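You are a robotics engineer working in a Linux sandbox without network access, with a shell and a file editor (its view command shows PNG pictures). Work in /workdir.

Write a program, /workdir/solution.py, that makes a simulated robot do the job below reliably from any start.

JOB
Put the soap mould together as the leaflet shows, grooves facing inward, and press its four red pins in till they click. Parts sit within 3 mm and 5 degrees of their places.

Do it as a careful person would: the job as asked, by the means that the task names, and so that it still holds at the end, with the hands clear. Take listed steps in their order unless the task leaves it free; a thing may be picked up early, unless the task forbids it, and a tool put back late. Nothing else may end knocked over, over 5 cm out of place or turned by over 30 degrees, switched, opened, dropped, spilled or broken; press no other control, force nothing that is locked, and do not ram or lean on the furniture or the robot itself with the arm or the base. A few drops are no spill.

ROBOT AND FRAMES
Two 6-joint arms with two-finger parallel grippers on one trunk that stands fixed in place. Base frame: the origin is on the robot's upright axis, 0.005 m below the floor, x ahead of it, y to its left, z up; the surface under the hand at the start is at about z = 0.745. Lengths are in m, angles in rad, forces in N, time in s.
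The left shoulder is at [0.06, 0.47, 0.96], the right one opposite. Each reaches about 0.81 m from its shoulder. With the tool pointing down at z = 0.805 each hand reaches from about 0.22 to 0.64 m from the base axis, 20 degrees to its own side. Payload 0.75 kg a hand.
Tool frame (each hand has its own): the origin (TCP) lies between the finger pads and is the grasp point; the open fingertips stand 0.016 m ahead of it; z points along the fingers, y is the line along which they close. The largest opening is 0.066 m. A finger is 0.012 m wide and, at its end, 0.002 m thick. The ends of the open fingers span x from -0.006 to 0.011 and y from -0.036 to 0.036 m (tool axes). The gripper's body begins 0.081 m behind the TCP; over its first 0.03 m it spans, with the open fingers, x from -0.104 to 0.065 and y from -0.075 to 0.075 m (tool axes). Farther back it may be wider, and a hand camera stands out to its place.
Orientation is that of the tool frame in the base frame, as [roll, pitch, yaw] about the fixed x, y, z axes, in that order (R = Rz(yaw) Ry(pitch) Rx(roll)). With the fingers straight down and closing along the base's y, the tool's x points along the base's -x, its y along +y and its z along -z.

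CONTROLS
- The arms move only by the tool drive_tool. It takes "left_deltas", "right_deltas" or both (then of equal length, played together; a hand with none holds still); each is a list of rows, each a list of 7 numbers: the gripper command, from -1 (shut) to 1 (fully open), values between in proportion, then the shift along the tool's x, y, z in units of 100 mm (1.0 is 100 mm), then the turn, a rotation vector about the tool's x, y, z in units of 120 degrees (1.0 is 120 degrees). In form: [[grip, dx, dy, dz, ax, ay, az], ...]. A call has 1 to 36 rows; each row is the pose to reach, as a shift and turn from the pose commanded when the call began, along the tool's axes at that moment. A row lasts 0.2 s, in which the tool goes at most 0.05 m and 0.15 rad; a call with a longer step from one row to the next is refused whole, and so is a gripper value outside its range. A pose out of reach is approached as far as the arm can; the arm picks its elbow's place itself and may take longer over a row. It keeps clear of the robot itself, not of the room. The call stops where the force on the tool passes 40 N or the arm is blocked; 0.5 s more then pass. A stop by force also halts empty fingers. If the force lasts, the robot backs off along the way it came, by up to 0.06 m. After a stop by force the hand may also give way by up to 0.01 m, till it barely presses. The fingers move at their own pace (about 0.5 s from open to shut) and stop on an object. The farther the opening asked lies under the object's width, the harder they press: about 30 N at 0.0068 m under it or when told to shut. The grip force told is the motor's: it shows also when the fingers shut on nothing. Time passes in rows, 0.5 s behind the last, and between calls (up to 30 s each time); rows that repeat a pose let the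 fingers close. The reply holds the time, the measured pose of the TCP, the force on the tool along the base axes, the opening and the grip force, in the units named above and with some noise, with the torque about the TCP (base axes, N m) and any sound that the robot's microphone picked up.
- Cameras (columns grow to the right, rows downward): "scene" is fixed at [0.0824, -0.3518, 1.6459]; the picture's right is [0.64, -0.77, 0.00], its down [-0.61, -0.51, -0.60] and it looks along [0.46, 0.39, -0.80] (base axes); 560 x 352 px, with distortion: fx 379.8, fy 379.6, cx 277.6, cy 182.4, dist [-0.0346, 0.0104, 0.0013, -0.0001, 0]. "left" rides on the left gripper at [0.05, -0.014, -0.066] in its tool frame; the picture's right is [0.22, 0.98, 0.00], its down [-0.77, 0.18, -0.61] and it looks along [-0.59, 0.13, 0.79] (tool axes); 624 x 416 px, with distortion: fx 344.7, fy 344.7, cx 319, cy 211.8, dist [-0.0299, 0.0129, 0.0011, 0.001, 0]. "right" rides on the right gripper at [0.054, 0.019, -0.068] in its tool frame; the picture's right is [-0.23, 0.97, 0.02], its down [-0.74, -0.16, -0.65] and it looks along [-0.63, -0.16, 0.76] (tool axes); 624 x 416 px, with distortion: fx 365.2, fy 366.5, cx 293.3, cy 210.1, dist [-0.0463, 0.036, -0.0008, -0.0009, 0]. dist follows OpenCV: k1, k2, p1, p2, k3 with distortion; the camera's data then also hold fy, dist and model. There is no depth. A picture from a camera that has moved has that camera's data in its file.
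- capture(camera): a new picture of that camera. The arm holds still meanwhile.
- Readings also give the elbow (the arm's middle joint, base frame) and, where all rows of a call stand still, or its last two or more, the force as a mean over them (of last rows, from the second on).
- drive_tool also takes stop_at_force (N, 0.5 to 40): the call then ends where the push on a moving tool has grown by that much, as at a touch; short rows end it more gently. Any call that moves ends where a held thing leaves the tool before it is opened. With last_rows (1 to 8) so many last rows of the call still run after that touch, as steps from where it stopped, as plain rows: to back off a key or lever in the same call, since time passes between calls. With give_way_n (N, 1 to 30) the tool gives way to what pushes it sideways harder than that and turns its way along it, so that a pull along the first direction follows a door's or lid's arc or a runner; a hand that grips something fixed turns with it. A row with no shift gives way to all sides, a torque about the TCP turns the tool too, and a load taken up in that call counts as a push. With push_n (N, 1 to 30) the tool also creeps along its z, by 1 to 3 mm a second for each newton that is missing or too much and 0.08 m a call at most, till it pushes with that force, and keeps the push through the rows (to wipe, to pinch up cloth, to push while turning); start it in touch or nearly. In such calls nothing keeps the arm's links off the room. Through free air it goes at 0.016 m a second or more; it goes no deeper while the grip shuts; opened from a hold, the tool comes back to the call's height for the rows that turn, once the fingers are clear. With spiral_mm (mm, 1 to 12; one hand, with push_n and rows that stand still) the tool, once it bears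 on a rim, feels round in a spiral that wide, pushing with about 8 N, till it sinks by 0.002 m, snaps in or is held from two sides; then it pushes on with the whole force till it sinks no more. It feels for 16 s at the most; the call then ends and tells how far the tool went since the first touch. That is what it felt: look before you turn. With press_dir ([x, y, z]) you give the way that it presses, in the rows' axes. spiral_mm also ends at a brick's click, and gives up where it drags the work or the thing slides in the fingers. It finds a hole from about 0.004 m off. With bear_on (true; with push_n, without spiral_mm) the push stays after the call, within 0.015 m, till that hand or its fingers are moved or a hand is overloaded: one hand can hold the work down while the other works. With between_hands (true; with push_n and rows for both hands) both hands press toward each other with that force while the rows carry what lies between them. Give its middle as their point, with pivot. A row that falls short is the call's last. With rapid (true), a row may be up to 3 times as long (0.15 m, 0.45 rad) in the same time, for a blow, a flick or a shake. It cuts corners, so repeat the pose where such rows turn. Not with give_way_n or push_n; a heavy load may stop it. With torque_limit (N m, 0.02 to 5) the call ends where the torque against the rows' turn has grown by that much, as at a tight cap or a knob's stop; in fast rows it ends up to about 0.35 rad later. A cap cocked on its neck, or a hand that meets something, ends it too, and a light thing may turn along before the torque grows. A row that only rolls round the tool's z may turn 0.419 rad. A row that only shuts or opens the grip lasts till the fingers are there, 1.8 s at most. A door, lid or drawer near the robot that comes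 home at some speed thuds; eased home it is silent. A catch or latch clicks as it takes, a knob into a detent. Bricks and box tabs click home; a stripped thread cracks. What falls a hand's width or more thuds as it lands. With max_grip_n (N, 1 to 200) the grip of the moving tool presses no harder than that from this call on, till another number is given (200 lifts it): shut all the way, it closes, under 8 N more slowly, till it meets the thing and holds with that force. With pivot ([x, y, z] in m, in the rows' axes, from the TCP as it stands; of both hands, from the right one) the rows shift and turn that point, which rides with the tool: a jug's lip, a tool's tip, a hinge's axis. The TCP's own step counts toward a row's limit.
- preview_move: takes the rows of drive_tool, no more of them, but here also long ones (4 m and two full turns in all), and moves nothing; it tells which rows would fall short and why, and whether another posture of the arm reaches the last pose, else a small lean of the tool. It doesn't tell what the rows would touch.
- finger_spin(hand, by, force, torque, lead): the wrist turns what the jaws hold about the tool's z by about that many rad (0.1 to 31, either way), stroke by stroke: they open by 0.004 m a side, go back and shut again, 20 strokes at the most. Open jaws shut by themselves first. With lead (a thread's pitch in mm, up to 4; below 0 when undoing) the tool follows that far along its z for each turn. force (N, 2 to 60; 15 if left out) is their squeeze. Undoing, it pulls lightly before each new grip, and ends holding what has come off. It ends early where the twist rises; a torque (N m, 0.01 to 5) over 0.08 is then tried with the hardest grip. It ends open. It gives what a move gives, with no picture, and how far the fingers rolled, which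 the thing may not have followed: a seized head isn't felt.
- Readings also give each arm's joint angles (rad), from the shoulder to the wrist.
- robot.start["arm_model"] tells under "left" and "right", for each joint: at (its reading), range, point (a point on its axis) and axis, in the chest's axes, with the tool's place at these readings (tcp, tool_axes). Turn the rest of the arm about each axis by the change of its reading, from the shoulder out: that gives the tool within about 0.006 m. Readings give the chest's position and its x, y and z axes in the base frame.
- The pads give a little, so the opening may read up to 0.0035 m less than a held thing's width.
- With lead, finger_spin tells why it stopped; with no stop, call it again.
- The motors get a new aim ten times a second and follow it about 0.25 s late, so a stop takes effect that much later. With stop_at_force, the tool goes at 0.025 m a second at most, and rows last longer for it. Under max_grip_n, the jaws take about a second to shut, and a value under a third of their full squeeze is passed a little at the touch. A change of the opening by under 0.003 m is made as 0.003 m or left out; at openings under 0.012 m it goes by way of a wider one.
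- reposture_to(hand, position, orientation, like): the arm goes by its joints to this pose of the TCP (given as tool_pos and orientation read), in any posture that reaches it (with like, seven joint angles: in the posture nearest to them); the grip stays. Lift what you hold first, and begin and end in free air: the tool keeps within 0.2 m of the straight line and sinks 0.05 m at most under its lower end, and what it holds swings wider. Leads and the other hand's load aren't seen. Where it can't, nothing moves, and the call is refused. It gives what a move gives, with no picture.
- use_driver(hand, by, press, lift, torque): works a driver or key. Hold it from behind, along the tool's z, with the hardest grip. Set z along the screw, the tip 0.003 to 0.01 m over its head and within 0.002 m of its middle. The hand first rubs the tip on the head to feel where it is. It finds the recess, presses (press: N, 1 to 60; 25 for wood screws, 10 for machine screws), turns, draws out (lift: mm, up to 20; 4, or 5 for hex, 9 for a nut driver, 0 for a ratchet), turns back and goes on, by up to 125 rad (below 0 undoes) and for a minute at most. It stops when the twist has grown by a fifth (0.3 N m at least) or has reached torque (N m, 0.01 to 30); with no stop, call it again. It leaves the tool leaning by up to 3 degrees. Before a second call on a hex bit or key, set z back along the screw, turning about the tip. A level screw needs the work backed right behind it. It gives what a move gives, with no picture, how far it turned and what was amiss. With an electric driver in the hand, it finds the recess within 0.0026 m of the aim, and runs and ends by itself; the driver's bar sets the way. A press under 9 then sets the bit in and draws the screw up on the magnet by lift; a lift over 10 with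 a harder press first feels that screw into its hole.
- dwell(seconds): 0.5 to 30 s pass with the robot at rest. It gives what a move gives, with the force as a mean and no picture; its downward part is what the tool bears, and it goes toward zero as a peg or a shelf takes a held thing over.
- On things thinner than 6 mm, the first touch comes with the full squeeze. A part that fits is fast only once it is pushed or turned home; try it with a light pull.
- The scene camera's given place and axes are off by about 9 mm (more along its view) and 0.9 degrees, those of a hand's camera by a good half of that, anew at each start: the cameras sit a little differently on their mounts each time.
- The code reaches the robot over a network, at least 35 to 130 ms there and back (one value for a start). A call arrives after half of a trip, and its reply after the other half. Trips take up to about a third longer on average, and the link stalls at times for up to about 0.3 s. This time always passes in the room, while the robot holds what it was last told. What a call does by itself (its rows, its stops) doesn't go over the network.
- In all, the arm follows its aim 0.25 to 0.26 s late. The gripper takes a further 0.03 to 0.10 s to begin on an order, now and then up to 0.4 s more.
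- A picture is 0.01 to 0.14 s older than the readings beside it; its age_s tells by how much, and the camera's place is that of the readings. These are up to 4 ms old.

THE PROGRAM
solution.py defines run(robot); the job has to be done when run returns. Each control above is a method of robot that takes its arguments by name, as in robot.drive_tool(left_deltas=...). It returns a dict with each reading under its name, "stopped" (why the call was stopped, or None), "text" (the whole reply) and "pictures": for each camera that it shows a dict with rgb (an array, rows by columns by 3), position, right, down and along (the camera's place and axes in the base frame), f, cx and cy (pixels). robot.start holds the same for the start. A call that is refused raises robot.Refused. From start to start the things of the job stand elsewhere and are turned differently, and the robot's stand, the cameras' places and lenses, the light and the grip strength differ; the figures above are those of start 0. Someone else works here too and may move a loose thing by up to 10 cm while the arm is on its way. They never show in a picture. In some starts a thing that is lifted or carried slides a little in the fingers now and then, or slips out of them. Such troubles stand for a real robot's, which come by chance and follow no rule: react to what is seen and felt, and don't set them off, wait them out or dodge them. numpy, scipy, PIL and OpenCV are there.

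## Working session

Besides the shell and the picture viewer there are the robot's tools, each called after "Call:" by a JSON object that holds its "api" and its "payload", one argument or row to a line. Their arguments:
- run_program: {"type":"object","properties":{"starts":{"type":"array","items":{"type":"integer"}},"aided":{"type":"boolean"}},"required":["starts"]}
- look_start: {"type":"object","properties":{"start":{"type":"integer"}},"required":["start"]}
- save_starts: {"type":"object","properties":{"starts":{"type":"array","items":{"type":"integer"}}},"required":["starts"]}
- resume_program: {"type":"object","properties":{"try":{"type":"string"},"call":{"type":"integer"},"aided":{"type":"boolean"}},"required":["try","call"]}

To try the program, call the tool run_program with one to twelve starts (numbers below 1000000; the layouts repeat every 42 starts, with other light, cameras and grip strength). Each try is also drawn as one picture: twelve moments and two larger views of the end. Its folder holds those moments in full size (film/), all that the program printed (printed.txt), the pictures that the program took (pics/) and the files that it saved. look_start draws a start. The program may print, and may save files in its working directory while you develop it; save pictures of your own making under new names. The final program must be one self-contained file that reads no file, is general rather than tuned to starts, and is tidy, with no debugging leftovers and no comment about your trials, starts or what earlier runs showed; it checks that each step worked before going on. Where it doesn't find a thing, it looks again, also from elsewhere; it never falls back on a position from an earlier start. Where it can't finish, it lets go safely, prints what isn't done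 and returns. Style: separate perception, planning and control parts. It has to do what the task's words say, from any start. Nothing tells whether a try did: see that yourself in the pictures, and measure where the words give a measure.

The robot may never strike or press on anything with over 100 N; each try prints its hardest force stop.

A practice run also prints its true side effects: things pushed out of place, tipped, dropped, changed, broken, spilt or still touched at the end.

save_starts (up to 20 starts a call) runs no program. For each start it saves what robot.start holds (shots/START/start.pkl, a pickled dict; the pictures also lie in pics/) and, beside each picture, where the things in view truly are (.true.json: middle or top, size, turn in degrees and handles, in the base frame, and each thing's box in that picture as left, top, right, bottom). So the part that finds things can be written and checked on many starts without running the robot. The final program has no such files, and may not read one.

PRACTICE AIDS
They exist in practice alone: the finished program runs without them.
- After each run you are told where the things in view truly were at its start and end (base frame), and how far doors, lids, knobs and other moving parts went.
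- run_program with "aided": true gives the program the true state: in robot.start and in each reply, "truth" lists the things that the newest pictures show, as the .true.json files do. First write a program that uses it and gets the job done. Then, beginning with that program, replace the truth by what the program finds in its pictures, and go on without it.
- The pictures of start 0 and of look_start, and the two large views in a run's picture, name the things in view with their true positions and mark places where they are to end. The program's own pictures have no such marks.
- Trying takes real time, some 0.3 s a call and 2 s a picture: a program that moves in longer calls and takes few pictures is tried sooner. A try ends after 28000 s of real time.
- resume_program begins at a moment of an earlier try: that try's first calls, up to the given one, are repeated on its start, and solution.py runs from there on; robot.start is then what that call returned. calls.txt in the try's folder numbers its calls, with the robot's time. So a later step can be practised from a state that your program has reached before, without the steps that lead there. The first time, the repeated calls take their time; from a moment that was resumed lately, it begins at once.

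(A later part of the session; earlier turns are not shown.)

```bash
cd /workdir; cat src/e_finding.py src/f_planning.py
```

```text
# ==================================================================================================
# Perception: finding things on the table, and calibrating the arms
# ==================================================================================================

WORKSPACE = np.array([[0.16, -0.72], [0.86, 0.72]])  # the part of the table that the arms can reach


class TopView:
    """A level plane laid out as a grid, with x along its rows."""

    def __init__(self, height, step, area=WORKSPACE):
        self.height, self.step, self.corner = height, step, area[0]
        xs, ys = (np.arange(low, high, step) for low, high in area.T)
        self.points = grid(xs, ys, [height]).reshape(len(xs), len(ys), 3).swapaxes(0, 1)

    def layers(self, views, image_of):
        """Each view's image laid on the plane, and where it shows the plane at all."""
        for view in views:
            pixels = view.project(self.points)[0].astype(np.float32)
            yield cv2.remap(image_of(view), pixels, None, cv2.INTER_LINEAR), view.shows(pixels)

    def blend(self, views, image_of, doubt=1e-3):
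        total, count = 0, doubt
        for layer, shows in self.layers(views, image_of):
            shows = shows.reshape(shows.shape + (1,) * (layer.ndim - 2))
            total, count = total + layer * shows, count + shows
        return (total / count).astype(np.float32)

    def likeness(self, views, material):
        return self.blend(views, lambda view: view.likeness(material), doubt=0.3)

    def vacant(self, bench):
        """Where the plane lies over the table and outside the things that are known."""
        vacant = np.zeros(self.points.shape[:2], np.uint8)
        cv2.fillConvexPoly(vacant, np.int32((bench.outline - self.corner) / self.step), 1)
        vacant = cv2.dilate(vacant, np.ones((int(0.04 / self.step),) * 2))
        for part in bench.resting:
            if part.kind != "holder":
                vacant[part.distance(self.points) < 0.002] = 0
        return vacant

    def scan(self, layer, template, yaws, count=1, spacing=0.01):
        """The best (score, pose) pairs for a template, which scores means of the layer over boxes."""
        rows, columns = layer.shape[:2]
        finds = []
        for yaw in yaws:
            spin = turn("z", -yaw)[:2, :2]
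            corners = grid((0, columns), (0, rows)) @ spin.T
            start, size = corners.min(0), np.ptp(corners, axis=0).astype(int)
            turned = cv2.warpAffine(layer, np.c_[spin, -start], tuple(size))

            def mean(size_x, size_y, x=0.0, y=0.0):
                box = tuple(int(side / self.step / 2) * 2 + 1 for side in (size_x, size_y))
                return np.roll(cv2.blur(turned, box), (-round(y / self.step), -round(x / self.step)), (0, 1))

            score = template(mean)
            for _ in range(min(count, 6)):
                _, best, _, (u, v) = cv2.minMaxLoc(score)
                x, y = ((u, v) + start) @ spin * self.step + self.corner
                finds.append((best, shift(x, y, self.height) @ turn("z", yaw)))
                along, across = int(0.1 / self.step), int(spacing / self.step)
                score[max(v - across, 0):v + across + 1, max(u - along, 0):u + along] = -np.inf
        kept = []
        for score, pose in sorted(finds, key=lambda find: -find[0]):
            apart = (inverse(other) @ pose for _, other in kept)
            if len(kept) < count and not any(abs(d[0, 3]) < 0.1 and abs(d[1, 3]) < spacing
                                             and abs(d[1, 0]) < 0.25 for d in apart):
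                kept.append((score, pose))
        return kept


def find_base(views, table):
    """The base's rough pose: a white rectangle in a wooden border."""
    (board_x, board_y, height), (liner_x, liner_y, _) = np.array([BOARD, LINER]) * MM

    def template(mean):
        inside, scores = mean(0.85 * liner_x, 0.85 * liner_y), []
        for sign in (-1, 1):
            for border in (mean(0.025, liner_y, x=sign * (board_x + liner_x) / 4),
                           mean(liner_x, 0.025, y=sign * (board_y + liner_y) / 4)):
                step = border - inside
                scores.append(np.minimum(step[..., 1] + step[..., 2], 3 * step[..., 1]))
                scores.append(0.5 - step[..., 0])
        return np.min(scores, 0) + 0.5 * np.mean(scores[::2], 0) - 2 * length(inside[..., 1:])

    top = TopView(table + height, 0.004, WORKSPACE * [1, 0.6])
    layer = top.blend(views, lambda view: tone(view.rgb))
    score, pose = top.scan(layer, template, np.arange(-180, 0, 3) * DEG)[0]
    note("base", score, pose[:3, 3] / MM)  #DBG
    return Part("base", shift(z=-height) @ pose, 1.0) if score > 0.5 else None


def sight_base(view, base, reach):
    """Places a camera by the base alone; gives the weights of its twist, or None if it fails."""
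    steps = span(reach, 0.008)
    spins = grid(steps, steps, span(0.6 * reach, 0.025))
    twists = np.array([np.r_[0, 0, depth, spin] for depth in span(0.1 * reach, 0.016) for spin in spins])
    twists = (twists.reshape(-1, 3) @ view.pose[:3, :3].T).reshape(-1, 6)
    radius = int(1.3 * reach * view.focal[0])
    view.pose = nudge(view.pose, -best_twist([view], [base], [base], twists, view.pose[:3, 3], radius, 4))
    result = fit([view], [base], fixed=[base], passes=WIDE, slack=(0.01, 0.04))
    view.quality = result.quality()  #DBG
    if result.quality() < 0.45:
        return None
    covariance = np.linalg.inv(0.1 * result.information + np.eye(6)) + spread(0.25 * MM, 0.001)
    return np.linalg.cholesky(np.linalg.inv(covariance)).T


def adjust_arms(arms, base, sightings):
    """Fits the arms' errors and the base's pose and scale to the sightings; gives their misfits."""
    views, weights = zip(*sightings)
    seen = inverse(base.pose) @ np.array([view.pose for view in views])
    seen[:, :3, 3] /= base.scale
    joints, home, trust = np.array([view.joints for view in views]), base.pose, np.ones((len(views), 1))
    spreads = np.r_[np.tile(ERROR_SPREAD, len(arms)), 0.1, 0.1, 0.1, 0.3, 0.04]

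    def misfits(values):
        *errors, x, y, z, yaw, growth = values * spreads
        base.pose, base.scale = nudge(home, (x, y, z, 0, 0, yaw)), 1 + growth
        reckoned = np.empty_like(seen)
        for arm, own in zip(arms, np.reshape(errors, (len(arms), -1))):
            arm.set_errors(own)
            taken = [view.arm is arm for view in views]
            reckoned[taken] = arm.camera(joints[taken])
        measured = base.pose @ frame(seen[:, :3, :3], seen[:, :3, 3] * base.scale)
        return np.einsum("nij,nj->ni", weights, offset(reckoned, measured))

    values = np.concatenate([arm.errors for arm in arms] + [[0, 0, 0, 0, base.scale - 1]]) / spreads
    for tolerance in (100, 30, 10, 5, 4, 4):
        values = least_squares(lambda v: np.r_[(trust * misfits(v)).ravel(), v], values, max_nfev=4).x
        misfit = length(misfits(values))
        trust = (1 + (misfit[:, None] / tolerance) ** 2) ** -0.5
    return misfit


def calibrate(arms, base, views):
    """Calibrates the arms on pictures of the bare base; gives the views that bear it out."""
    agreeing = []
    for reach in (0.15, 0.05, 0.01):
        for view in views:
            view.reckon()
        sightings = [(view, sight_base(view, base, reach)) for view in views]
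        sightings = [(view, weights) for view, weights in sightings if weights is not None]
        if sightings:
            misfit = adjust_arms(arms, base, sightings)
            agreeing = [view for (view, _), miss in zip(sightings, misfit) if miss < 6]
            note("cal", len(views), len(sightings), len(agreeing), np.median(misfit), base.scale)  #DBG
    for view in views:
        view.reckon()
    return agreeing


def find_outline(views, table):
    """The outline of the mat that covers the table."""
    top = TopView(table, 0.005, WORKSPACE + [[-0.1, 0], [0.1, 0]])
    mat = cv2.morphologyEx(np.uint8(top.likeness(views, "mat") > 0.5), cv2.MORPH_OPEN, np.ones((5, 5)))
    patches = cv2.connectedComponents(cv2.dilate(mat, np.ones((7, 7))))[1] * mat
    large = np.bincount(patches.ravel())[patches] > 1500
    return cv2.convexHull(top.points[(mat > 0) & large][:, :2].astype(np.float32))


def find_leaflet(views, bench):
    """The leaflet, by its foot: a long line behind the base with white beyond it and none before."""
    def template(mean):
        return np.minimum(*[mean(0.18, 0.02, x, 0.012) - mean(0.18, 0.02, x, -0.012) for x in (-0.1, 0.1)])

    top = TopView(bench.table, 0.005, WORKSPACE + [[0.3, 0], [0.1, 0]])
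    layer = top.likeness(views, "white") * (bench.base.distance(top.points) > 0.005)
    score, pose = top.scan(layer, template, np.arange(-130, -49, 2.5) * DEG)[0]
    note("leaflet", score)  #DBG
    foot = pose if score > 0.15 else bench.base.pose @ shift(y=0.14)
    return Part("leaflet", foot @ turn("x", -LEAFLET_LEAN) @ shift(y=LEAFLET[1] / 2 * MM), 1.0)


def closest_views(views, part, count):
    """The views that show most of a part."""
    points = apply(part.pose, part.balls()[:, :3])
    worth = [(view.shows(pixels) * (depth > 0.03) / length(points - view.pose[:3, 3])).mean()
             for view in views for pixels, depth in [view.project(points)]]
    return [views[k] for k in np.argsort(worth)[::-1][:count] if worth[k] > 0]


def try_pose(views, part, scene, covariance, twists=None, passes=FINE):
    """Fits a guess at a part's pose, leaving the views as they are; gives the fit's quality."""
    poses = [view.pose for view in views]
    if twists is not None:
        part.pose = nudge(part.pose, best_twist(views, [part], scene, twists, part.pose[:3, 3], 24))
    quality = fit(views, scene, [([part], covariance)], passes=passes).quality()
    for view, pose in zip(views, poses):
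        view.pose = pose
    return quality


def sliding_twists(pose, along, across, yaw):
    """Level twists of a pose: all combinations of some steps along it, across it and round it."""
    steps = grid(along, across, [0], [0], [0], yaw)
    steps[:, :2] = steps[:, :2] @ turn("z", yaw_of(pose))[:2, :2].T
    return steps


def keep_best(guesses, known, count, least):
    """The best of some (quality, part) guesses that leave room for each other and the known parts."""
    found = []
    note("guesses", guesses[0][1].kind if guesses else "", np.sort([q for q, _ in guesses])[::-1][:12] * 100)  #DBG
    for quality, part in sorted(guesses, key=lambda guess: -guess[0]):
        overlap = -0.4 * min(part.size.min(), 0.012)
        if quality > least and all(part.gap_to(other) > overlap for other in known + found
                                   if other.kind not in ("holder", "leaflet")):
            part.quality = quality  #DBG
            found.append(part)
    return found[:count]


def find_bars(views, bench, kind, count, floor=0.0, rolls=(0,), area=WORKSPACE):
    """Walls, dividers or the block, resting on a floor and rolled about their length by some angle."""
    scale, shape = bench.base.scale, SHAPES[kind]
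    centring = shift(z=-shape.high[2] * scale / 2)
    size_x, size_y, size_z = np.abs(apply(turn("x", rolls[0]), shape.high - shape.low)) * scale

    def template(mean):
        flanks = [mean(size_x, 0.004, y=sign * (size_y / 2 + 0.004)) for sign in (-1, 1)]
        ends = [mean(0.016, size_y, x=sign * (size_x / 2 + 0.012)) for sign in (-1, 1)]
        return mean(size_x, 0.8 * size_y) - 0.4 * sum(flanks) - 0.1 * sum(ends)

    top = TopView(bench.table + floor + size_z, 0.002, area)
    layer = top.likeness(views, list(COLOURS)[shape.materials[0]]) * top.vacant(bench)
    guesses = []
    for score, pose in top.scan(layer, template, np.arange(0, 180, 1.5) * DEG, count + 2):
        near = closest_views(views, Part(kind, pose @ centring @ centring, scale), 5)
        twists = sliding_twists(pose, span(0.016, 0.002), span(0.003, 0.001), span(1.2 * DEG, 0.4 * DEG))
        for slide in (0, -0.03, 0.03) if score > 0.15 and near else ():
            parts = [Part(kind, pose @ shift(slide, 0, -size_z / 2) @ turn("z", flip) @ turn("x", roll) @ centring, scale)
                     for roll in rolls for flip in ((0, np.pi) if "wall" in kind else (0,))]
            qualities = [try_pose(near, part, bench.parts, part_spread(part), twists) for part in parts]
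            guesses += zip(qualities, parts)
            if max(qualities) > 0.6:
                break
    return keep_best(guesses, bench.resting, count, 0.35)


def part_spread(part):
    """How unsure the pose of a part is that has just been found, or was left alone for a while."""
    if part.kind == "pin":
        return flat_spread(0.004, 0.15, 1 * MM, 0.05)
    return flat_spread(0.003, 0.02, 0.3 * MM, 0.01 if "divider" in part.kind else 0.002)


def find_pins(views, bench, count, area=WORKSPACE):
    """Pins: a red head at any height, and from there the shaft in the direction that fits best."""
    scale, tops = bench.base.scale, [TopView(bench.table + z * MM, 0.004, area) for z in range(10, 80, 10)]
    redness = np.array([cv2.GaussianBlur(top.likeness(views, "red") * top.vacant(bench), (0, 0), 1.3)
                        for top in tops])
    points, guesses = np.array([top.points for top in tops]), []
    reach = (PIN_LENGTH - HEAD_LENGTH / 2) * MM * scale
    for _ in range(count + 1):
        if redness.max() < 0.25:
            break
        head = points.reshape(-1, 3)[redness.argmax()]
        redness[length(points[..., :2] - head[:2]) < 0.016 + 0.3 * np.abs(points[..., 2] - head[2])] = 0
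        drop = np.arcsin(min((head[2] - bench.table - 0.003) / reach, 1))
        slopes = np.linspace(drop, 0.1, int(drop / 0.3) + 1)
        pins = [Part("pin", shift(*head) @ turn("z", yaw) @ turn("y", np.pi / 2 - slope) @ shift(z=-reach), scale)
                for yaw, slope in grid(np.arange(0, 360, 8) * DEG, slopes)]
        near = closest_views(views, pins[0], 4)
        marks = [shaft_mark(near, pin) for pin in pins]
        guesses += [(try_pose(near, pins[k], bench.parts, spread(0.003, 0.1)), pins[k])
                    for k in np.argsort(marks)[-3:]]
    return keep_best(guesses, bench.resting, count, 0.3)


def shaft_mark(views, pin):
    """A quick rating of how well a pin's outline lies near edges in the pictures."""
    traces = trace_all(views, [pin], [], 4)
    return sum(trace.match(2.5)[1].sum() for trace in traces) / (sum(t.weight.sum() for t in traces) + 30)


def place_holder(bench):
    """The holder, which stands crosswise under the middle of the row of dividers."""
    dividers = [part for part in bench.parts if "divider" in part.kind]
    x, y, _ = np.mean([part.middle for part in dividers], 0)
    pose = shift(x, y, bench.table) @ turn("z", yaw_of(dividers[0].pose) + np.pi / 2)
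    return Part("holder", pose, bench.base.scale)
# ==================================================================================================
# Planning: ways through free air, and places to look from
# ==================================================================================================

ELBOW_ROOM = 0.025  # kept from everything in free air
JOINT_PACE = np.array([1.6, 1.6, 1.3, 1.0, 1.0, 1.0])  # relative time that a radian takes


def travel(start, goal):
    return length((goal - start) * JOINT_PACE)


def gap_between(first, second):
    """The gap between two sets of balls, or between each pair of many."""
    (a, a_radii), (b, b_radii) = first, second
    squares = (a * a).sum(-1)[..., :, None] + (b * b).sum(-1)[..., None, :] - 2 * a @ b.swapaxes(-1, -2)
    return (np.sqrt(np.abs(squares)) - a_radii[:, None] - b_radii).min((-1, -2))


def room(bench, arm, joints):
    """The free room round an arm and its load in each of these postures."""
    balls = arm.balls(joints, loaded=True)
    return np.minimum(bench.clearance(*balls), gap_between(balls, bench.other(arm).balls(loaded=True)))


def joint_path(corners, step):
    legs = [np.linspace(a, b, int(travel(a, b) / step) + 2)[1:] for a, b in zip(corners, corners[1:])]
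    return np.vstack([corners[0], *legs])


def plan_transit(bench, arm, goal):
    """Postures by way of which the arm gets to the goal without touching anything."""
    start, lift = arm.joints, np.array([0, -1, 0, 0, 0, 0])
    ends, vias = room(bench, arm, np.array([start, goal])), [[]]
    for amount in (0.08, 0.16, 0.3, 0.5):
        first, last = start + amount * lift, goal + amount * lift
        vias += [[first], [last], [(first + last) / 2], [first, last]]
        for waist in (start[0], goal[0], 0):
            vias.append([first, np.r_[waist, REST[1:3], (start + goal)[3:] / 2], last])
    scatter = np.random.default_rng(0).normal(size=(40, 6)) * [0.3, 0.3, 0.3, 0.6, 0.4, 0.6]
    vias += [[start + 0.1 * lift, (start + goal) / 2 + 0.3 * lift + s, goal + 0.1 * lift] for s in scatter]
    ways = [np.array([start, *(np.clip(q, JOINT_LOW, JOINT_HIGH) for q in via), goal]) for via in vias]
    for way in sorted(ways, key=lambda way: travel(way[:-1], way[1:]).sum()):
        path = joint_path(way, 0.06)
        needed = np.minimum(ends[0] + 0.03 * travel(start, path), ends[1] + 0.03 * travel(path, goal))
        if (room(bench, arm, path) > np.minimum(needed, ELBOW_ROOM) - 0.003).all():
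            return way
    raise Setback(f"the {arm.side} arm finds no free way")


def viewpoints(arm, target, distances, slants):
    """Postures from which the camera has the target in the part of its picture that is free."""
    bearings = [(distance, slant, azimuth) for distance in distances for slant in np.multiply(slants, DEG)
                for azimuth in np.linspace(0, 2 * np.pi, int(24 * np.sin(slant)) + 1, endpoint=False)]
    distance, slant, azimuth = np.array(bearings).T[..., None]
    cameras = (shift(*target) @ turn("z", azimuth) @ turn("y", slant + np.pi) @ shift(z=-distance)
               @ turn("z", np.arange(0, 360, 20) * DEG) @ turn("x", -0.25))
    joints = arm.solve(cameras.reshape(-1, 4, 4) @ inverse(arm.eye))
    return joints[joint_margin(joints) > 0.1]


def first_free(bench, arm, postures, others=()):
    """The first of these postures that has room, also when the other arm takes some other postures."""
    for batch in np.array_split(postures, len(postures) // 40 + 1):
        x, y, _ = arm.tool(batch)[:, :3, 3].T
        free = (room(bench, arm, batch) > 1.2 * ELBOW_ROOM) & (x < 0.72) & (np.abs(y) < 0.6)
        for other in others:
            free &= gap_between(arm.balls(batch), bench.other(arm).balls(other, loaded=True)) > ELBOW_ROOM
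        if free.any():
            return batch[free.argmax()]
    raise Setback(f"the {arm.side} hand finds no place to look from")


def plan_look(bench, arm, target, distance, earlier=()):
    """A handy posture to look down on a target, from another direction than the earlier views."""
    postures = viewpoints(arm, target, (distance, 1.3 * distance), (0, 12, 24, 36, 48))
    sight = arm.camera(postures)[:, :3, 3] - target
    cost = 0.3 * travel(arm.joints, postures) - 3 * unit(sight)[:, 2] + 2 * length(sight) / distance
    for view in earlier:
        cost += 4 * np.maximum(0.55 - length(unit(sight) - unit(view.pose[:3, 3] - target)), 0)
    return first_free(bench, arm, postures[np.argsort(cost)])


def plan_watch(bench, arm, marks, others):
    """A posture from which to measure best how some points on the other hand's load lie in the level.

    The other arm will take the given postures; the marks are where they lie in the first of them.
    """
    middle, lens = marks.mean(0), View(arm.picture, [arm], arm)
    postures = viewpoints(arm, middle, (0.15, 0.19, 0.24, 0.3, 0.38), (15, 30, 42, 54, 64, 73))
    cameras = arm.camera(postures)
    local, rays = apply(inverse(cameras), marks), cameras[:, None, :3, 3] - marks
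    pixels, directions = lens.pixels(local), unit(rays)
    shows = np.all([lens.shows(pixels + step) for step in grid((-12, 12), (-12, 12))], 0) & (local[..., 2] > 0.03)
    for centre, radius in zip(*bench.other(arm).balls(others[0])):
        along = np.clip((directions * (centre - marks)).sum(-1), 0, length(rays))
        shows &= length(marks + along[..., None] * directions - centre) > radius
    for k, mark in enumerate(marks):
        shows[:, k] &= cast_rays(mark, directions[:, k], bench.resting)[0] > length(rays[:, k])
    sharpness = shows * (0.002 * length(rays)) ** -2
    sighting = (np.eye(3) - directions[..., None] * directions[..., None, :]) * sharpness[..., None, None]
    levers = np.array([np.c_[np.eye(3), np.cross(mark - middle, np.eye(3))] for mark in marks])
    information = (levers.swapaxes(1, 2) @ sighting @ levers).sum(1)
    covariance = np.linalg.inv(information + np.linalg.inv(flat_spread(0.002, 0.02, 0.6 * MM, 0.02)))
    variance = np.einsum("mai,nij,maj->nm", levers[:, :2], covariance, levers[:, :2], optimize=True)
    cost = np.sqrt(variance.max(1)) / MM + 0.025 * travel(arm.joints, postures) + 0.3 * (1 - shows.mean(1))
    posture = first_free(bench, arm, postures[np.argsort(cost)], others)
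    k = np.argmin(length(postures - posture)); note(" watch", cost[k], shows[k] * 1, rays[k].mean(0) / MM)  #DBG
    return posture


def plan_calibration(bench, arm, count):
    """Postures that show the base and together tell most about the arm's errors, in a handy order."""
    middle = bench.base.middle
    postures = viewpoints(arm, middle, (0.2, 0.27, 0.36), (0, 15, 30, 45))
    centres, radii = arm.balls(postures)
    safe = (centres[..., 2] - radii).min(1) > bench.table + 0.11
    safe &= (apply(inverse(bench.base.pose), centres)[..., 1] + radii).max(1) < 0.1
    postures = postures[safe & (np.abs(postures[:, 3]) < 1.6)]
    postures = postures[room(bench, arm, postures) > 0.05]
    errors, cameras = arm.errors, arm.camera(postures)
    changed = [motion @ cameras for motion in (*shift(*0.03 * np.eye(3)), turn("z", 0.03))]
    changed.append(frame(cameras[:, :3, :3], middle + 1.03 * (cameras[:, :3, 3] - middle)))
    for change in np.diag(ERROR_SPREAD):
        arm.set_errors(errors + change)
        changed.append(arm.camera(postures))
    arm.set_errors(errors)
    slopes = [offset(poses, cameras) / np.repeat(CAMERA_SLACK, 3) for poses in changed]
    gains = np.einsum("ink,jnk,n->nij", slopes, slopes, 0.25 / length(cameras[:, :3, 3] - middle))
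    known, chosen = np.eye(len(slopes)), []
    for _ in range(count):
        worth = np.linalg.slogdet(known + gains)[1]
        worth[chosen] = -np.inf
        chosen.append(worth.argmax())
        known += gains[chosen[-1]]
    chosen.sort(key=lambda k: postures[k, 5])
    trip = [postures[chosen.pop(0)]]
    while chosen:
        trip.append(postures[chosen.pop(travel(trip[-1], postures[chosen]).argmin())])
    return trip
```

```bash
cd /workdir; cat src/g_routes.py src/h_driver.py
```

```text
# ==================================================================================================
# Planning: grasps, and the route of a part from the table to its seat
# ==================================================================================================

HOVER = 0.06  # how far over a grasp or a seat the straight moves begin
HAND_OVER_COST = 4.0
LEANS = np.array([0, 4, 7, 10, 13]) * DEG  # a long wall let go at such a lean settles upright
FINGER_LEVELS = np.array([16, 12, 8, 4, 0, -5, -10, -16, -23, -32, -42, -52]) * MM


@dataclass
class Grasps:
    """Ways to hold a part: the TCP's poses in the part's frame, the widths gripped, and costs."""
    poses: np.ndarray
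    widths: np.ndarray
    costs: np.ndarray

    def __getitem__(self, index):
        return Grasps(self.poses[index], self.widths[index], self.costs[index])

    def best(self, extra_costs, count):
        """A varied choice of those that are cheapest with these costs added."""
        costs, chosen = self.costs + extra_costs, []
        marks, crowding = apply(self.poses, [[0, 0, 0], [0.05, 0, -0.1]]).reshape(-1, 6), 0
        while len(chosen) < count and np.isfinite((costs + crowding).min()):
            chosen.append(np.argmin(costs + crowding))
            crowding = np.maximum(crowding, 2 - length(marks - marks[chosen[-1]]) / 0.03)
            crowding[chosen] = np.inf
        return Grasps(self.poses, self.widths, costs)[np.array(chosen, int)]


def bar_grasps(part):
    """Grasps over any long edge or face of a wall or divider, tilted along its length."""
    size_x, size_y, size_z = part.size
    places, tilts = span(size_x / 2 - 0.032, 0.014), np.array([-41, -35, -27, -15, 0, 15, 27, 35, 41])
    across = grid(places, tilts, (0, 180), [0], (0.021, 0.014), [size_y], [size_z])
    below = grid(span(0.04, 0.04), (-50, -25, 0, 25, 50), (0, 180), [180], [0.015], [size_y], [size_z])
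    flat = grid(span(0.04, 0.04), (-20, 0, 20), (0, 180), (-90, 90), [min(size_y, 0.011)], [size_z], [size_y])
    place, tilt, flip, roll, depth, width, height = np.vstack([across, below, flat]).T
    poses = (shift(place, 0, size_z / 2) @ turn("x", roll * DEG) @ shift(z=height / 2 - depth)
             @ turn("y", np.pi + tilt * DEG) @ turn("z", flip * DEG) @ shift(z=-FINGERTIP))
    lever = 0.055 if "wall" in part.kind else 0.06
    return Grasps(poses, width, (place / lever) ** 2 + (tilt / 50) ** 2 + 0.7 * (depth < 0.02))


def pin_grasps(part):
    """Grasps on the head, which serve to set the pin, and on the shaft, which serve to pass it on."""
    heights = np.array([PIN_LENGTH - HEAD_LENGTH / 2, 32, 22]) * MM * part.scale
    height, tilt, flip, roll = grid(heights, (0, 25, 40, 48, 54, 60, 72, 85, 100, 115, 130), (0, 180),
                                    (0, 90, 180, 270)).T
    head = height == heights[0]
    poses = (shift(z=height) @ turn("z", roll * DEG) @ turn("y", np.pi + tilt * DEG) @ turn("z", flip * DEG)
             @ shift(z=np.where(head, 0.005, 0.0035) - FINGERTIP))
    return Grasps(poses, 2 * np.where(head, HEAD_RADIUS, PIN_RADIUS) * MM * part.scale, 1.0 * ~head)


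def grasps_of(part):
    return pin_grasps(part) if part.kind == "pin" else bar_grasps(part)


def shortage(value, enough, least):
    """A cost that grows to 1 as a value falls from enough to the least that will do."""
    return np.where(value < least, np.inf, (np.maximum(enough - value, 0) / (enough - least)) ** 2)


def reach_costs(arm, tools, margin):
    """Costs of the postures for these tool poses and for hovering over them."""
    costs = [shortage(joint_margin(arm.solve(shift(z=z) @ tools)), 0.35, margin) for z in (0, HOVER + 0.03)]
    return 1.5 * np.maximum(*costs)


def body_costs(bench, arm, tools, least):
    centres, radii = arm.balls(arm.solve(tools))
    body = slice(2 * len(FINGER_BALLS), None)
    return shortage(bench.clearance(centres[:, body], radii[body]), 0.022, least)


def finger_room(bench, tools, openings, ignore, levels=FINGER_LEVELS):
    """How far the fingers stay from the things near them as they come straight down to these poses."""
    points = finger_points(0, levels).reshape(-1, 3)
    outward = np.outer(np.repeat([0.5, -0.5], len(points) // 2), [0, 1, 0])
    points = apply(tools, points + openings[:, None, None] * outward)
    points = np.concatenate([points + [0, 0, z] for z in (0, 0.008, 0.02, 0.035)], 1)
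    return bench.clearance(points, 0, ignore, table=False)


def pick_openings(bench, part, tools, widths):
    """For each grasp, the opening that best clears the part and its neighbours, and a cost."""
    margins, costs = np.array([0.007, 0.005, 0.0035, 0.0025]), []
    for margin in margins:
        tips = finger_room(bench, tools, widths + 2 * margin, [part], FINGER_LEVELS[:1])
        flanks = finger_room(bench, tools, widths + 2 * margin, [part])
        costs.append(3 * shortage(margin, 0.007, 0.002) + 4 * shortage(tips, 0.006, 0)
                     + 6 * shortage(flanks, 0.004, -0.009))
    return widths + 2 * margins[np.argmin(costs, 0)], np.min(costs, 0)


def pick_costs(bench, arm, part, grasps, margin=0.1):
    tools = part.pose @ grasps.poses
    costs = reach_costs(arm, tools, margin)
    lowest = apply(tools, finger_points(0.02, FINGER_LEVELS[:1]).reshape(-1, 3))[..., 2].min(1)
    costs += shortage(lowest - bench.table, 0.0015, -0.001) + shortage(-np.abs(tools[:, 2, 1]), -0.1, -0.75)
    if (left := np.isfinite(costs)).any():
        costs[left] += body_costs(bench, arm, tools[left], 0.005)
    if (left := np.isfinite(costs)).any():
        costs[left] += pick_openings(bench, part, tools[left], grasps.widths[left])[1]
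    return costs


def seat_variants(part):
    """The poses, from its seat, in which a part may be let go; and their costs."""
    if part.kind == "long wall":
        edge = shift(y=part.size[1] / 2)
        return edge @ turn("x", -LEANS) @ inverse(edge), (LEANS > 0) + (LEANS / (8 * DEG)) ** 2
    steps = {"short wall": 1, "pin": 24}.get(part.kind, 2)
    return turn("z", np.arange(steps) * 2 * np.pi / steps), np.zeros(steps)


def place_costs(bench, arm, part, index, grasps, margin=0.1):
    """Costs (variants x grasps) of setting a part into a seat."""
    variants, extra = seat_variants(part)
    proud = shift(z=0.006 * (part.kind == "pin"))
    tools = ((proud @ bench.seat_pose(part.kind, index) @ variants)[:, None] @ grasps.poses).reshape(-1, 4, 4)
    costs = np.where(tools[:, 2, 2] < -0.35, np.repeat(extra, len(grasps.poses)) + 1 + tools[:, 2, 2], np.inf)
    if (left := np.isfinite(costs)).any():
        costs[left] += reach_costs(arm, tools[left], margin)
    if (left := np.isfinite(costs)).any():
        costs[left] += body_costs(bench, arm, tools[left], 0.06 * margin)
    if (left := np.isfinite(costs)).any():
        openings = np.tile(grasps.widths, len(variants))[left] + 0.012
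        costs[left] += shortage(finger_room(bench, tools[left], openings, [part]), 0.008, 0.035 * margin)
    return costs.reshape(len(variants), -1)


def meeting_poses(bench, part):
    """Poses between the arms at which a part may change hands."""
    angles = grid(np.arange(0, 360, 30), (-90, -45, 0, 45, 90), np.arange(0, 360, 45)) * DEG
    angles = angles[(np.abs(angles[:, 1]) < 1) | (angles[:, 2] == 0)]
    attitudes = turn("z", angles[:, 0]) @ turn("y", angles[:, 1]) @ turn("x", angles[:, 2])
    places = shift(*grid([0.38], (-0.07, 0.07), [bench.table + 0.17]).T)
    return (places[:, None] @ attitudes @ shift(z=-part.size[2] / 2)).reshape(-1, 4, 4)


def meeting_costs(bench, arm, grasps, poses):
    """Costs (grasps x poses) of holding a part at meeting poses, and of drawing back from them."""
    tools = poses @ grasps.poses[:, None]
    costs = np.where(tools[..., 2, 2] < 0.15, 1 + tools[..., 2, 2], np.inf)
    for back in (0, HOVER):
        left = np.isfinite(costs)
        costs[left] += shortage(joint_margin(arm.solve(tools[left] @ shift(z=-back))), 0.5, 0.2)
    hand, left = arm.hand_balls(0.04), np.isfinite(costs)
    lowest = (apply(tools[left], hand[:, :3])[..., 2] - hand[:, 3]).min(1)
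    costs[left] += shortage(lowest - bench.table, 0.12, 0.06)
    return costs


def hand_over_costs(bench, part, giver, given, taken):
    """Costs (given x taken grasps) of passing a part to the other hand."""
    poses, hands, ease = meeting_poses(bench, part), [], []
    for arm, grasps in ((giver, given), (bench.other(giver), taken)):
        balls = np.array([arm.hand_balls(width + 0.014) for width in grasps.widths])
        hands.append((apply(grasps.poses, balls[..., :3]), balls[0, :, 3]))
        ease.append(meeting_costs(bench, arm, grasps, poses))
    gaps = np.array([gap_between((centres, hands[0][1]), hands[1]) for centres in hands[0][0]])
    best = np.array([(row + ease[1]).min(1) for row in ease[0]])
    return HAND_OVER_COST + 2 * shortage(gaps, 0.03, 0.008) + 0.3 * best


@dataclass
class Route:
    """The hands and grasps by which a part goes to a seat."""
    cost: float
    part: Part = None
    index: int = None
    holds: tuple = ()  # (arm, grasp) in turn


def plan_route(bench, part, index, most_hand_overs, bound=np.inf):
    """The cheapest route from where the part is, on the table or in a hand, if any is under the bound."""
    grasps, sources, sinks, best = grasps_of(part), {}, {}, Route(bound)
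    holder = next((arm for arm in bench.arms if arm.load is part), None)
    for arm in bench.arms:
        own = grasps[arm.clears(part, grasps.poses)]
        placing = place_costs(bench, arm, part, index, own).min(0)
        sinks[arm] = own.best(placing, 30)
        if arm is holder:
            own = Grasps(inverse(arm.hold)[None], np.array([arm.opening + 0.002]), np.zeros(1))
            picking, placing = 0, place_costs(bench, arm, part, index, own, margin=0.03).min(0)
        else:
            picking = np.inf if holder else pick_costs(bench, arm, part, own)
        sources[arm], direct = own.best(picking, 30), own.best(picking + placing, 1)
        if direct.costs.size and direct.costs[0] < best.cost:
            best = Route(direct.costs[0], part, index, [(arm, direct[0])])
    for count, arm in itertools.product(range(1, most_hand_overs + 1), bench.arms):
        hands = [arm, bench.other(arm), arm][:count + 1]
        first, last = sources[arm], sinks[hands[-1]]
        if first.costs.min(initial=np.inf) + last.costs.min(initial=np.inf) + count * HAND_OVER_COST >= best.cost:
            continue
        between = [grasps[hands[1].clears(part, grasps.poses)].best(0, 100)] if count == 2 else []
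        stages, costs, chains = [first, *between, last], first.costs, [[k] for k in range(len(first.costs))]
        for giver, given, taken in zip(hands, stages, stages[1:]):
            table = costs[:, None] + hand_over_costs(bench, part, giver, given, taken) + taken.costs
            costs, chains = table.min(0), [chains[j] + [k] for k, j in enumerate(table.argmin(0))]
        if costs.min() < best.cost:
            holds = [(hand, stage[k]) for hand, stage, k in zip(hands, stages, chains[costs.argmin()])]
            best = Route(costs.min(), part, index, holds)
    return best


def plan_meeting(bench, giver, grasp):
    """The pose at which the giver is to hold its load out for the other hand to take it by a grasp."""
    taker, poses = bench.other(giver), meeting_poses(bench, giver.load)
    held = Grasps(inverse(giver.hold)[None], None, None)
    costs = meeting_costs(bench, giver, held, poses)[0] + meeting_costs(bench, taker, grasp[None], poses)[0]
    giving, taking = giver.solve(poses @ held.poses), taker.solve(poses @ grasp.poses)
    costs += 0.15 * (travel(giver.joints, giving) + travel(taker.joints, taking)) + 0.5 * (1 - poses[:, 2, 2])
    for k in np.argsort(costs)[:np.isfinite(costs).sum()]:
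        balls = giver.balls(giving[k]), taker.balls(taking[k], grasp.widths + 0.014)
        free = min(bench.clearance(*giver.balls(giving[k], loaded=True)), bench.clearance(*balls[1]))
        if gap_between(*balls) > 0.004 and free > ELBOW_ROOM:
            return poses[k]
    raise Setback("the hands find no place to meet")
# ==================================================================================================
# Control: driving the soft arms
# ==================================================================================================

ROW_SHIFT, ROW_TURN = 0.1, 120 * DEG  # the units of drive_tool
FREE_PACE, LOADED_PACE, SLOW_PACE = (0.042, 0.13), (0.036, 0.12), (0.012, 0.06)  # most in one row
JOINT_GRAIN = np.array([0.6, 0.8, 1.2, 1.5, 1.5, 1.5]) * 1e-3  # the least motion that shows
EASE = np.array([0.6, 0.85, 0.4, 0, 0, 0])  # the share of its friction that an idle joint may bear


class Friction:
    """A joint moves only once its command leads it by centre ± width; both are learnt on the way."""

    def __init__(self):
        self.state = np.array([[0, -10, 5, 2, -5, 0], [6, 15, 3.5, 2.5, 2, 1]]).T * 1e-3
        self.usual = self.state.copy()
        self.doubt = np.array([np.diag([0.004, 0.2 * width]) ** 2 for width in self.state[:, 1]])
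        self.covariance = self.doubt.copy()

    def lead(self, direction):
        return self.state[:, 0] + direction * self.state[:, 1]

    def forget(self, distance):
        keep = np.exp(-distance / np.array([0.15, 3.0]))
        self.state = self.usual + keep * (self.state - self.usual)
        self.covariance = self.doubt + np.outer(keep, keep) * (self.covariance - self.doubt)

    def learn(self, lead, motion):
        """Takes in the leads at the end of a short free move, and how far each joint went."""
        beyond = lead - self.state[:, 0]
        moved = np.abs(motion) > JOINT_GRAIN
        rows = np.c_[np.ones(6), np.sign(np.where(moved, motion, beyond))]
        rows *= (moved | (np.abs(beyond) > self.state[:, 1]))[:, None]
        shared = np.einsum("nij,nj->ni", self.covariance, rows)
        gain = shared / ((shared * rows).sum(1) + 0.001 ** 2)[:, None]
        self.state = self.state + gain * (lead - (rows * self.state).sum(1))[:, None]
        self.covariance = self.covariance - gain[:, :, None] * shared[:, None]
        self.usual = self.usual + 0.03 * (self.state - self.usual)


def read_joints(reading, side):
    tcp = frame(Rotation.from_euler("xyz", reading[f"{side}_orientation"]).as_matrix(),
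                np.subtract(reading[f"{side}_tool_pos"], SHOULDER[side]))
    return solve_joints(tcp)


class Driver:
    """Turns joint paths into rows for drive_tool, and keeps the arms' models up to date."""

    def __init__(self, robot):
        self.robot, self.arms = robot, []
        for side in SIDES:
            tool = shift(*SHOULDER[side]) @ link_frames(read_joints(robot.start, side))[-1]
            picture = robot.capture(camera=side)["pictures"][side]
            self.arms.append(Arm(side, inverse(tool) @ camera_pose(picture), picture))
        self.take_in(robot.start)
        self.friction = {arm: Friction() for arm in self.arms}
        self.command = {arm: arm.joints for arm in self.arms}
        self.jaws = {arm: FULL_OPENING for arm in self.arms}

    def take_in(self, reading):
        self.reading = {key: value for key, value in reading.items() if key != "pictures"}
        for arm in self.arms:
            arm.joints, arm.opening = read_joints(reading, arm.side), reading[f"{arm.side}_opening"]
            if arm.load:
                arm.load.pose = arm.tool() @ arm.hold

    def capture(self, arm=None):
        """A new view from an arm's camera, or from the scene camera."""
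        name = arm.side if arm else "scene"
        return View(self.robot.capture(camera=name)["pictures"][name], self.arms, arm)

    def send(self, arm, commands, **options):
        """Plays joint commands, one to a row; tells whether all of them ran."""
        for first in range(0, len(commands), 36):
            batch = np.array(commands[first:first + 36])
            moves = inverse(link_frames(self.command[arm])[-1]) @ link_frames(batch)[-1]
            rows = offset(moves, np.eye(4)) / np.repeat([ROW_SHIFT, ROW_TURN], 3)
            grip = np.full(len(rows), np.clip(2 * self.jaws[arm] / FULL_OPENING - 1, -1, 1))
            reply = self.robot.drive_tool(**{f"{arm.side}_deltas": np.c_[grip, rows].tolist()}, **options)
            self.take_in(reply)
            if reply["stopped"] or "out of reach" in reply["text"]:
                self.command[arm] = arm.joints + self.friction[arm].lead(0)
                return False
            self.command[arm] = batch[-1]
        return True

    def rows(self, arm, commands, pace):
        """Thins a path of joint commands out to as few rows as the pace allows."""
        commands = joint_path(commands, 0.008)
        poses = link_frames(commands)[-1]
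        steps = offset(poses[1:], poses[:-1])
        time = np.r_[0, np.cumsum(np.maximum(length(steps[:, :3]) / pace[0], length(steps[:, 3:]) / pace[1]))]
        count = int(time[-1]) + 1
        self.friction[arm].forget(travel(commands[:-1], commands[1:]).sum())
        return [*commands[np.searchsorted(time, np.arange(1, count) * time[-1] / count)], commands[-1]]

    def transit(self, arm, way):
        pace = LOADED_PACE if arm.load else FREE_PACE
        rows = self.rows(arm, [self.command[arm], *way[1:] + self.friction[arm].lead(0)], pace)
        if not self.send(arm, rows + rows[-1:]):
            raise Setback(f"the {arm.side} arm was stopped on its way")

    def glide(self, arm, goal, pace=SLOW_PACE, free=True, **options):
        """Takes the tool along a straight line, leading each joint by what its friction asks."""
        start, friction = arm.joints, self.friction[arm]
        twist = offset(goal, arm.tool())
        count = int(max(length(twist[:3]) / 0.002, length(twist[3:]) / 0.01)) + 2
        path = arm.solve(nudge(arm.tool(), np.linspace(0, twist, count)[1:]))
        if joint_margin(path).min() < -0.08:
            raise Setback(f"the {arm.side} arm cannot reach that far")
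        commands, reached = [self.command[arm]], start
        for joints in path:
            moving = np.abs(joints - reached) > JOINT_GRAIN
            commands.append(np.where(moving, joints + friction.lead(np.sign(joints - reached)), commands[-1]))
            reached = np.where(moving, joints, reached)
        rows = self.rows(arm, commands[:2], FREE_PACE) + (self.rows(arm, commands[1:], pace) if count > 2 else [])
        done = self.send(arm, rows, **options)
        if done and free:
            friction.learn(self.command[arm] - arm.joints, arm.joints - start)
        return done

    def trim(self, arm, points, misses, weights):
        """Makes up small misses of points that ride with the tool, by those joints that do it best.

        Each joint that is moved, and more so one that is reversed, adds an error of its own.
        """
        start, friction = arm.joints, self.friction[arm]
        slopes = np.vstack([weight @ arm.jacobian(point)[:3] for point, weight in zip(points, weights)])
        wanted = np.concatenate([weight @ miss for miss, weight in zip(misses, weights)])
        lead, options = self.command[arm] - start, []
        for used in grid(*[(0, 1)] * 6):
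            columns = slopes * used
            change = np.linalg.solve(columns.T @ columns + np.eye(6) / 0.1 ** 2, columns.T @ wanted)
            scatter = JOINT_GRAIN ** 2 + 1.5e-4 * np.abs(friction.lead(np.sign(change)) - lead)
            options.append((np.sum((columns @ change - wanted) ** 2) + (columns ** 2 @ scatter).sum(), change))
        change = min(options, key=lambda option: option[0])[1]
        at_ease = np.clip(lead, friction.lead(-EASE), friction.lead(EASE))
        command = start + np.where(change != 0, change + friction.lead(np.sign(change)), at_ease)
        self.send(arm, self.rows(arm, [self.command[arm], command], FREE_PACE))
        note("   trim", change * 1e3, (arm.joints - start) * 1e3, (self.command[arm] - arm.joints) * 1e3)  #DBG
        friction.learn(self.command[arm] - arm.joints, arm.joints - start)

    def settle(self, arm, goal, tolerance, tries=4):
        """Trims the fingertips to a pose, within tolerances along the tool's axes."""
        marks = [[0, 0, FINGERTIP], [0.05, 0, 0], [-0.05, 0, 0], [0, 0, -0.05]]
        weights = np.multiply.outer([1, 0.4, 0.4, 0.3], goal[:3, :3].T / np.reshape(tolerance, (-1, 1)))
        for _ in range(tries):
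            points = apply(arm.tool(), marks)
            misses = apply(goal, marks) - points
            note("  settle", misses[0] @ goal[:3, :3] / MM)  #DBG
            if np.abs(weights @ misses[..., None]).max() < 1:
                return
            self.trim(arm, points, misses, weights)

    def set_jaws(self, arm, opening, rows=2):
        self.jaws[arm] = opening
        self.send(arm, [self.command[arm]] * rows)
```

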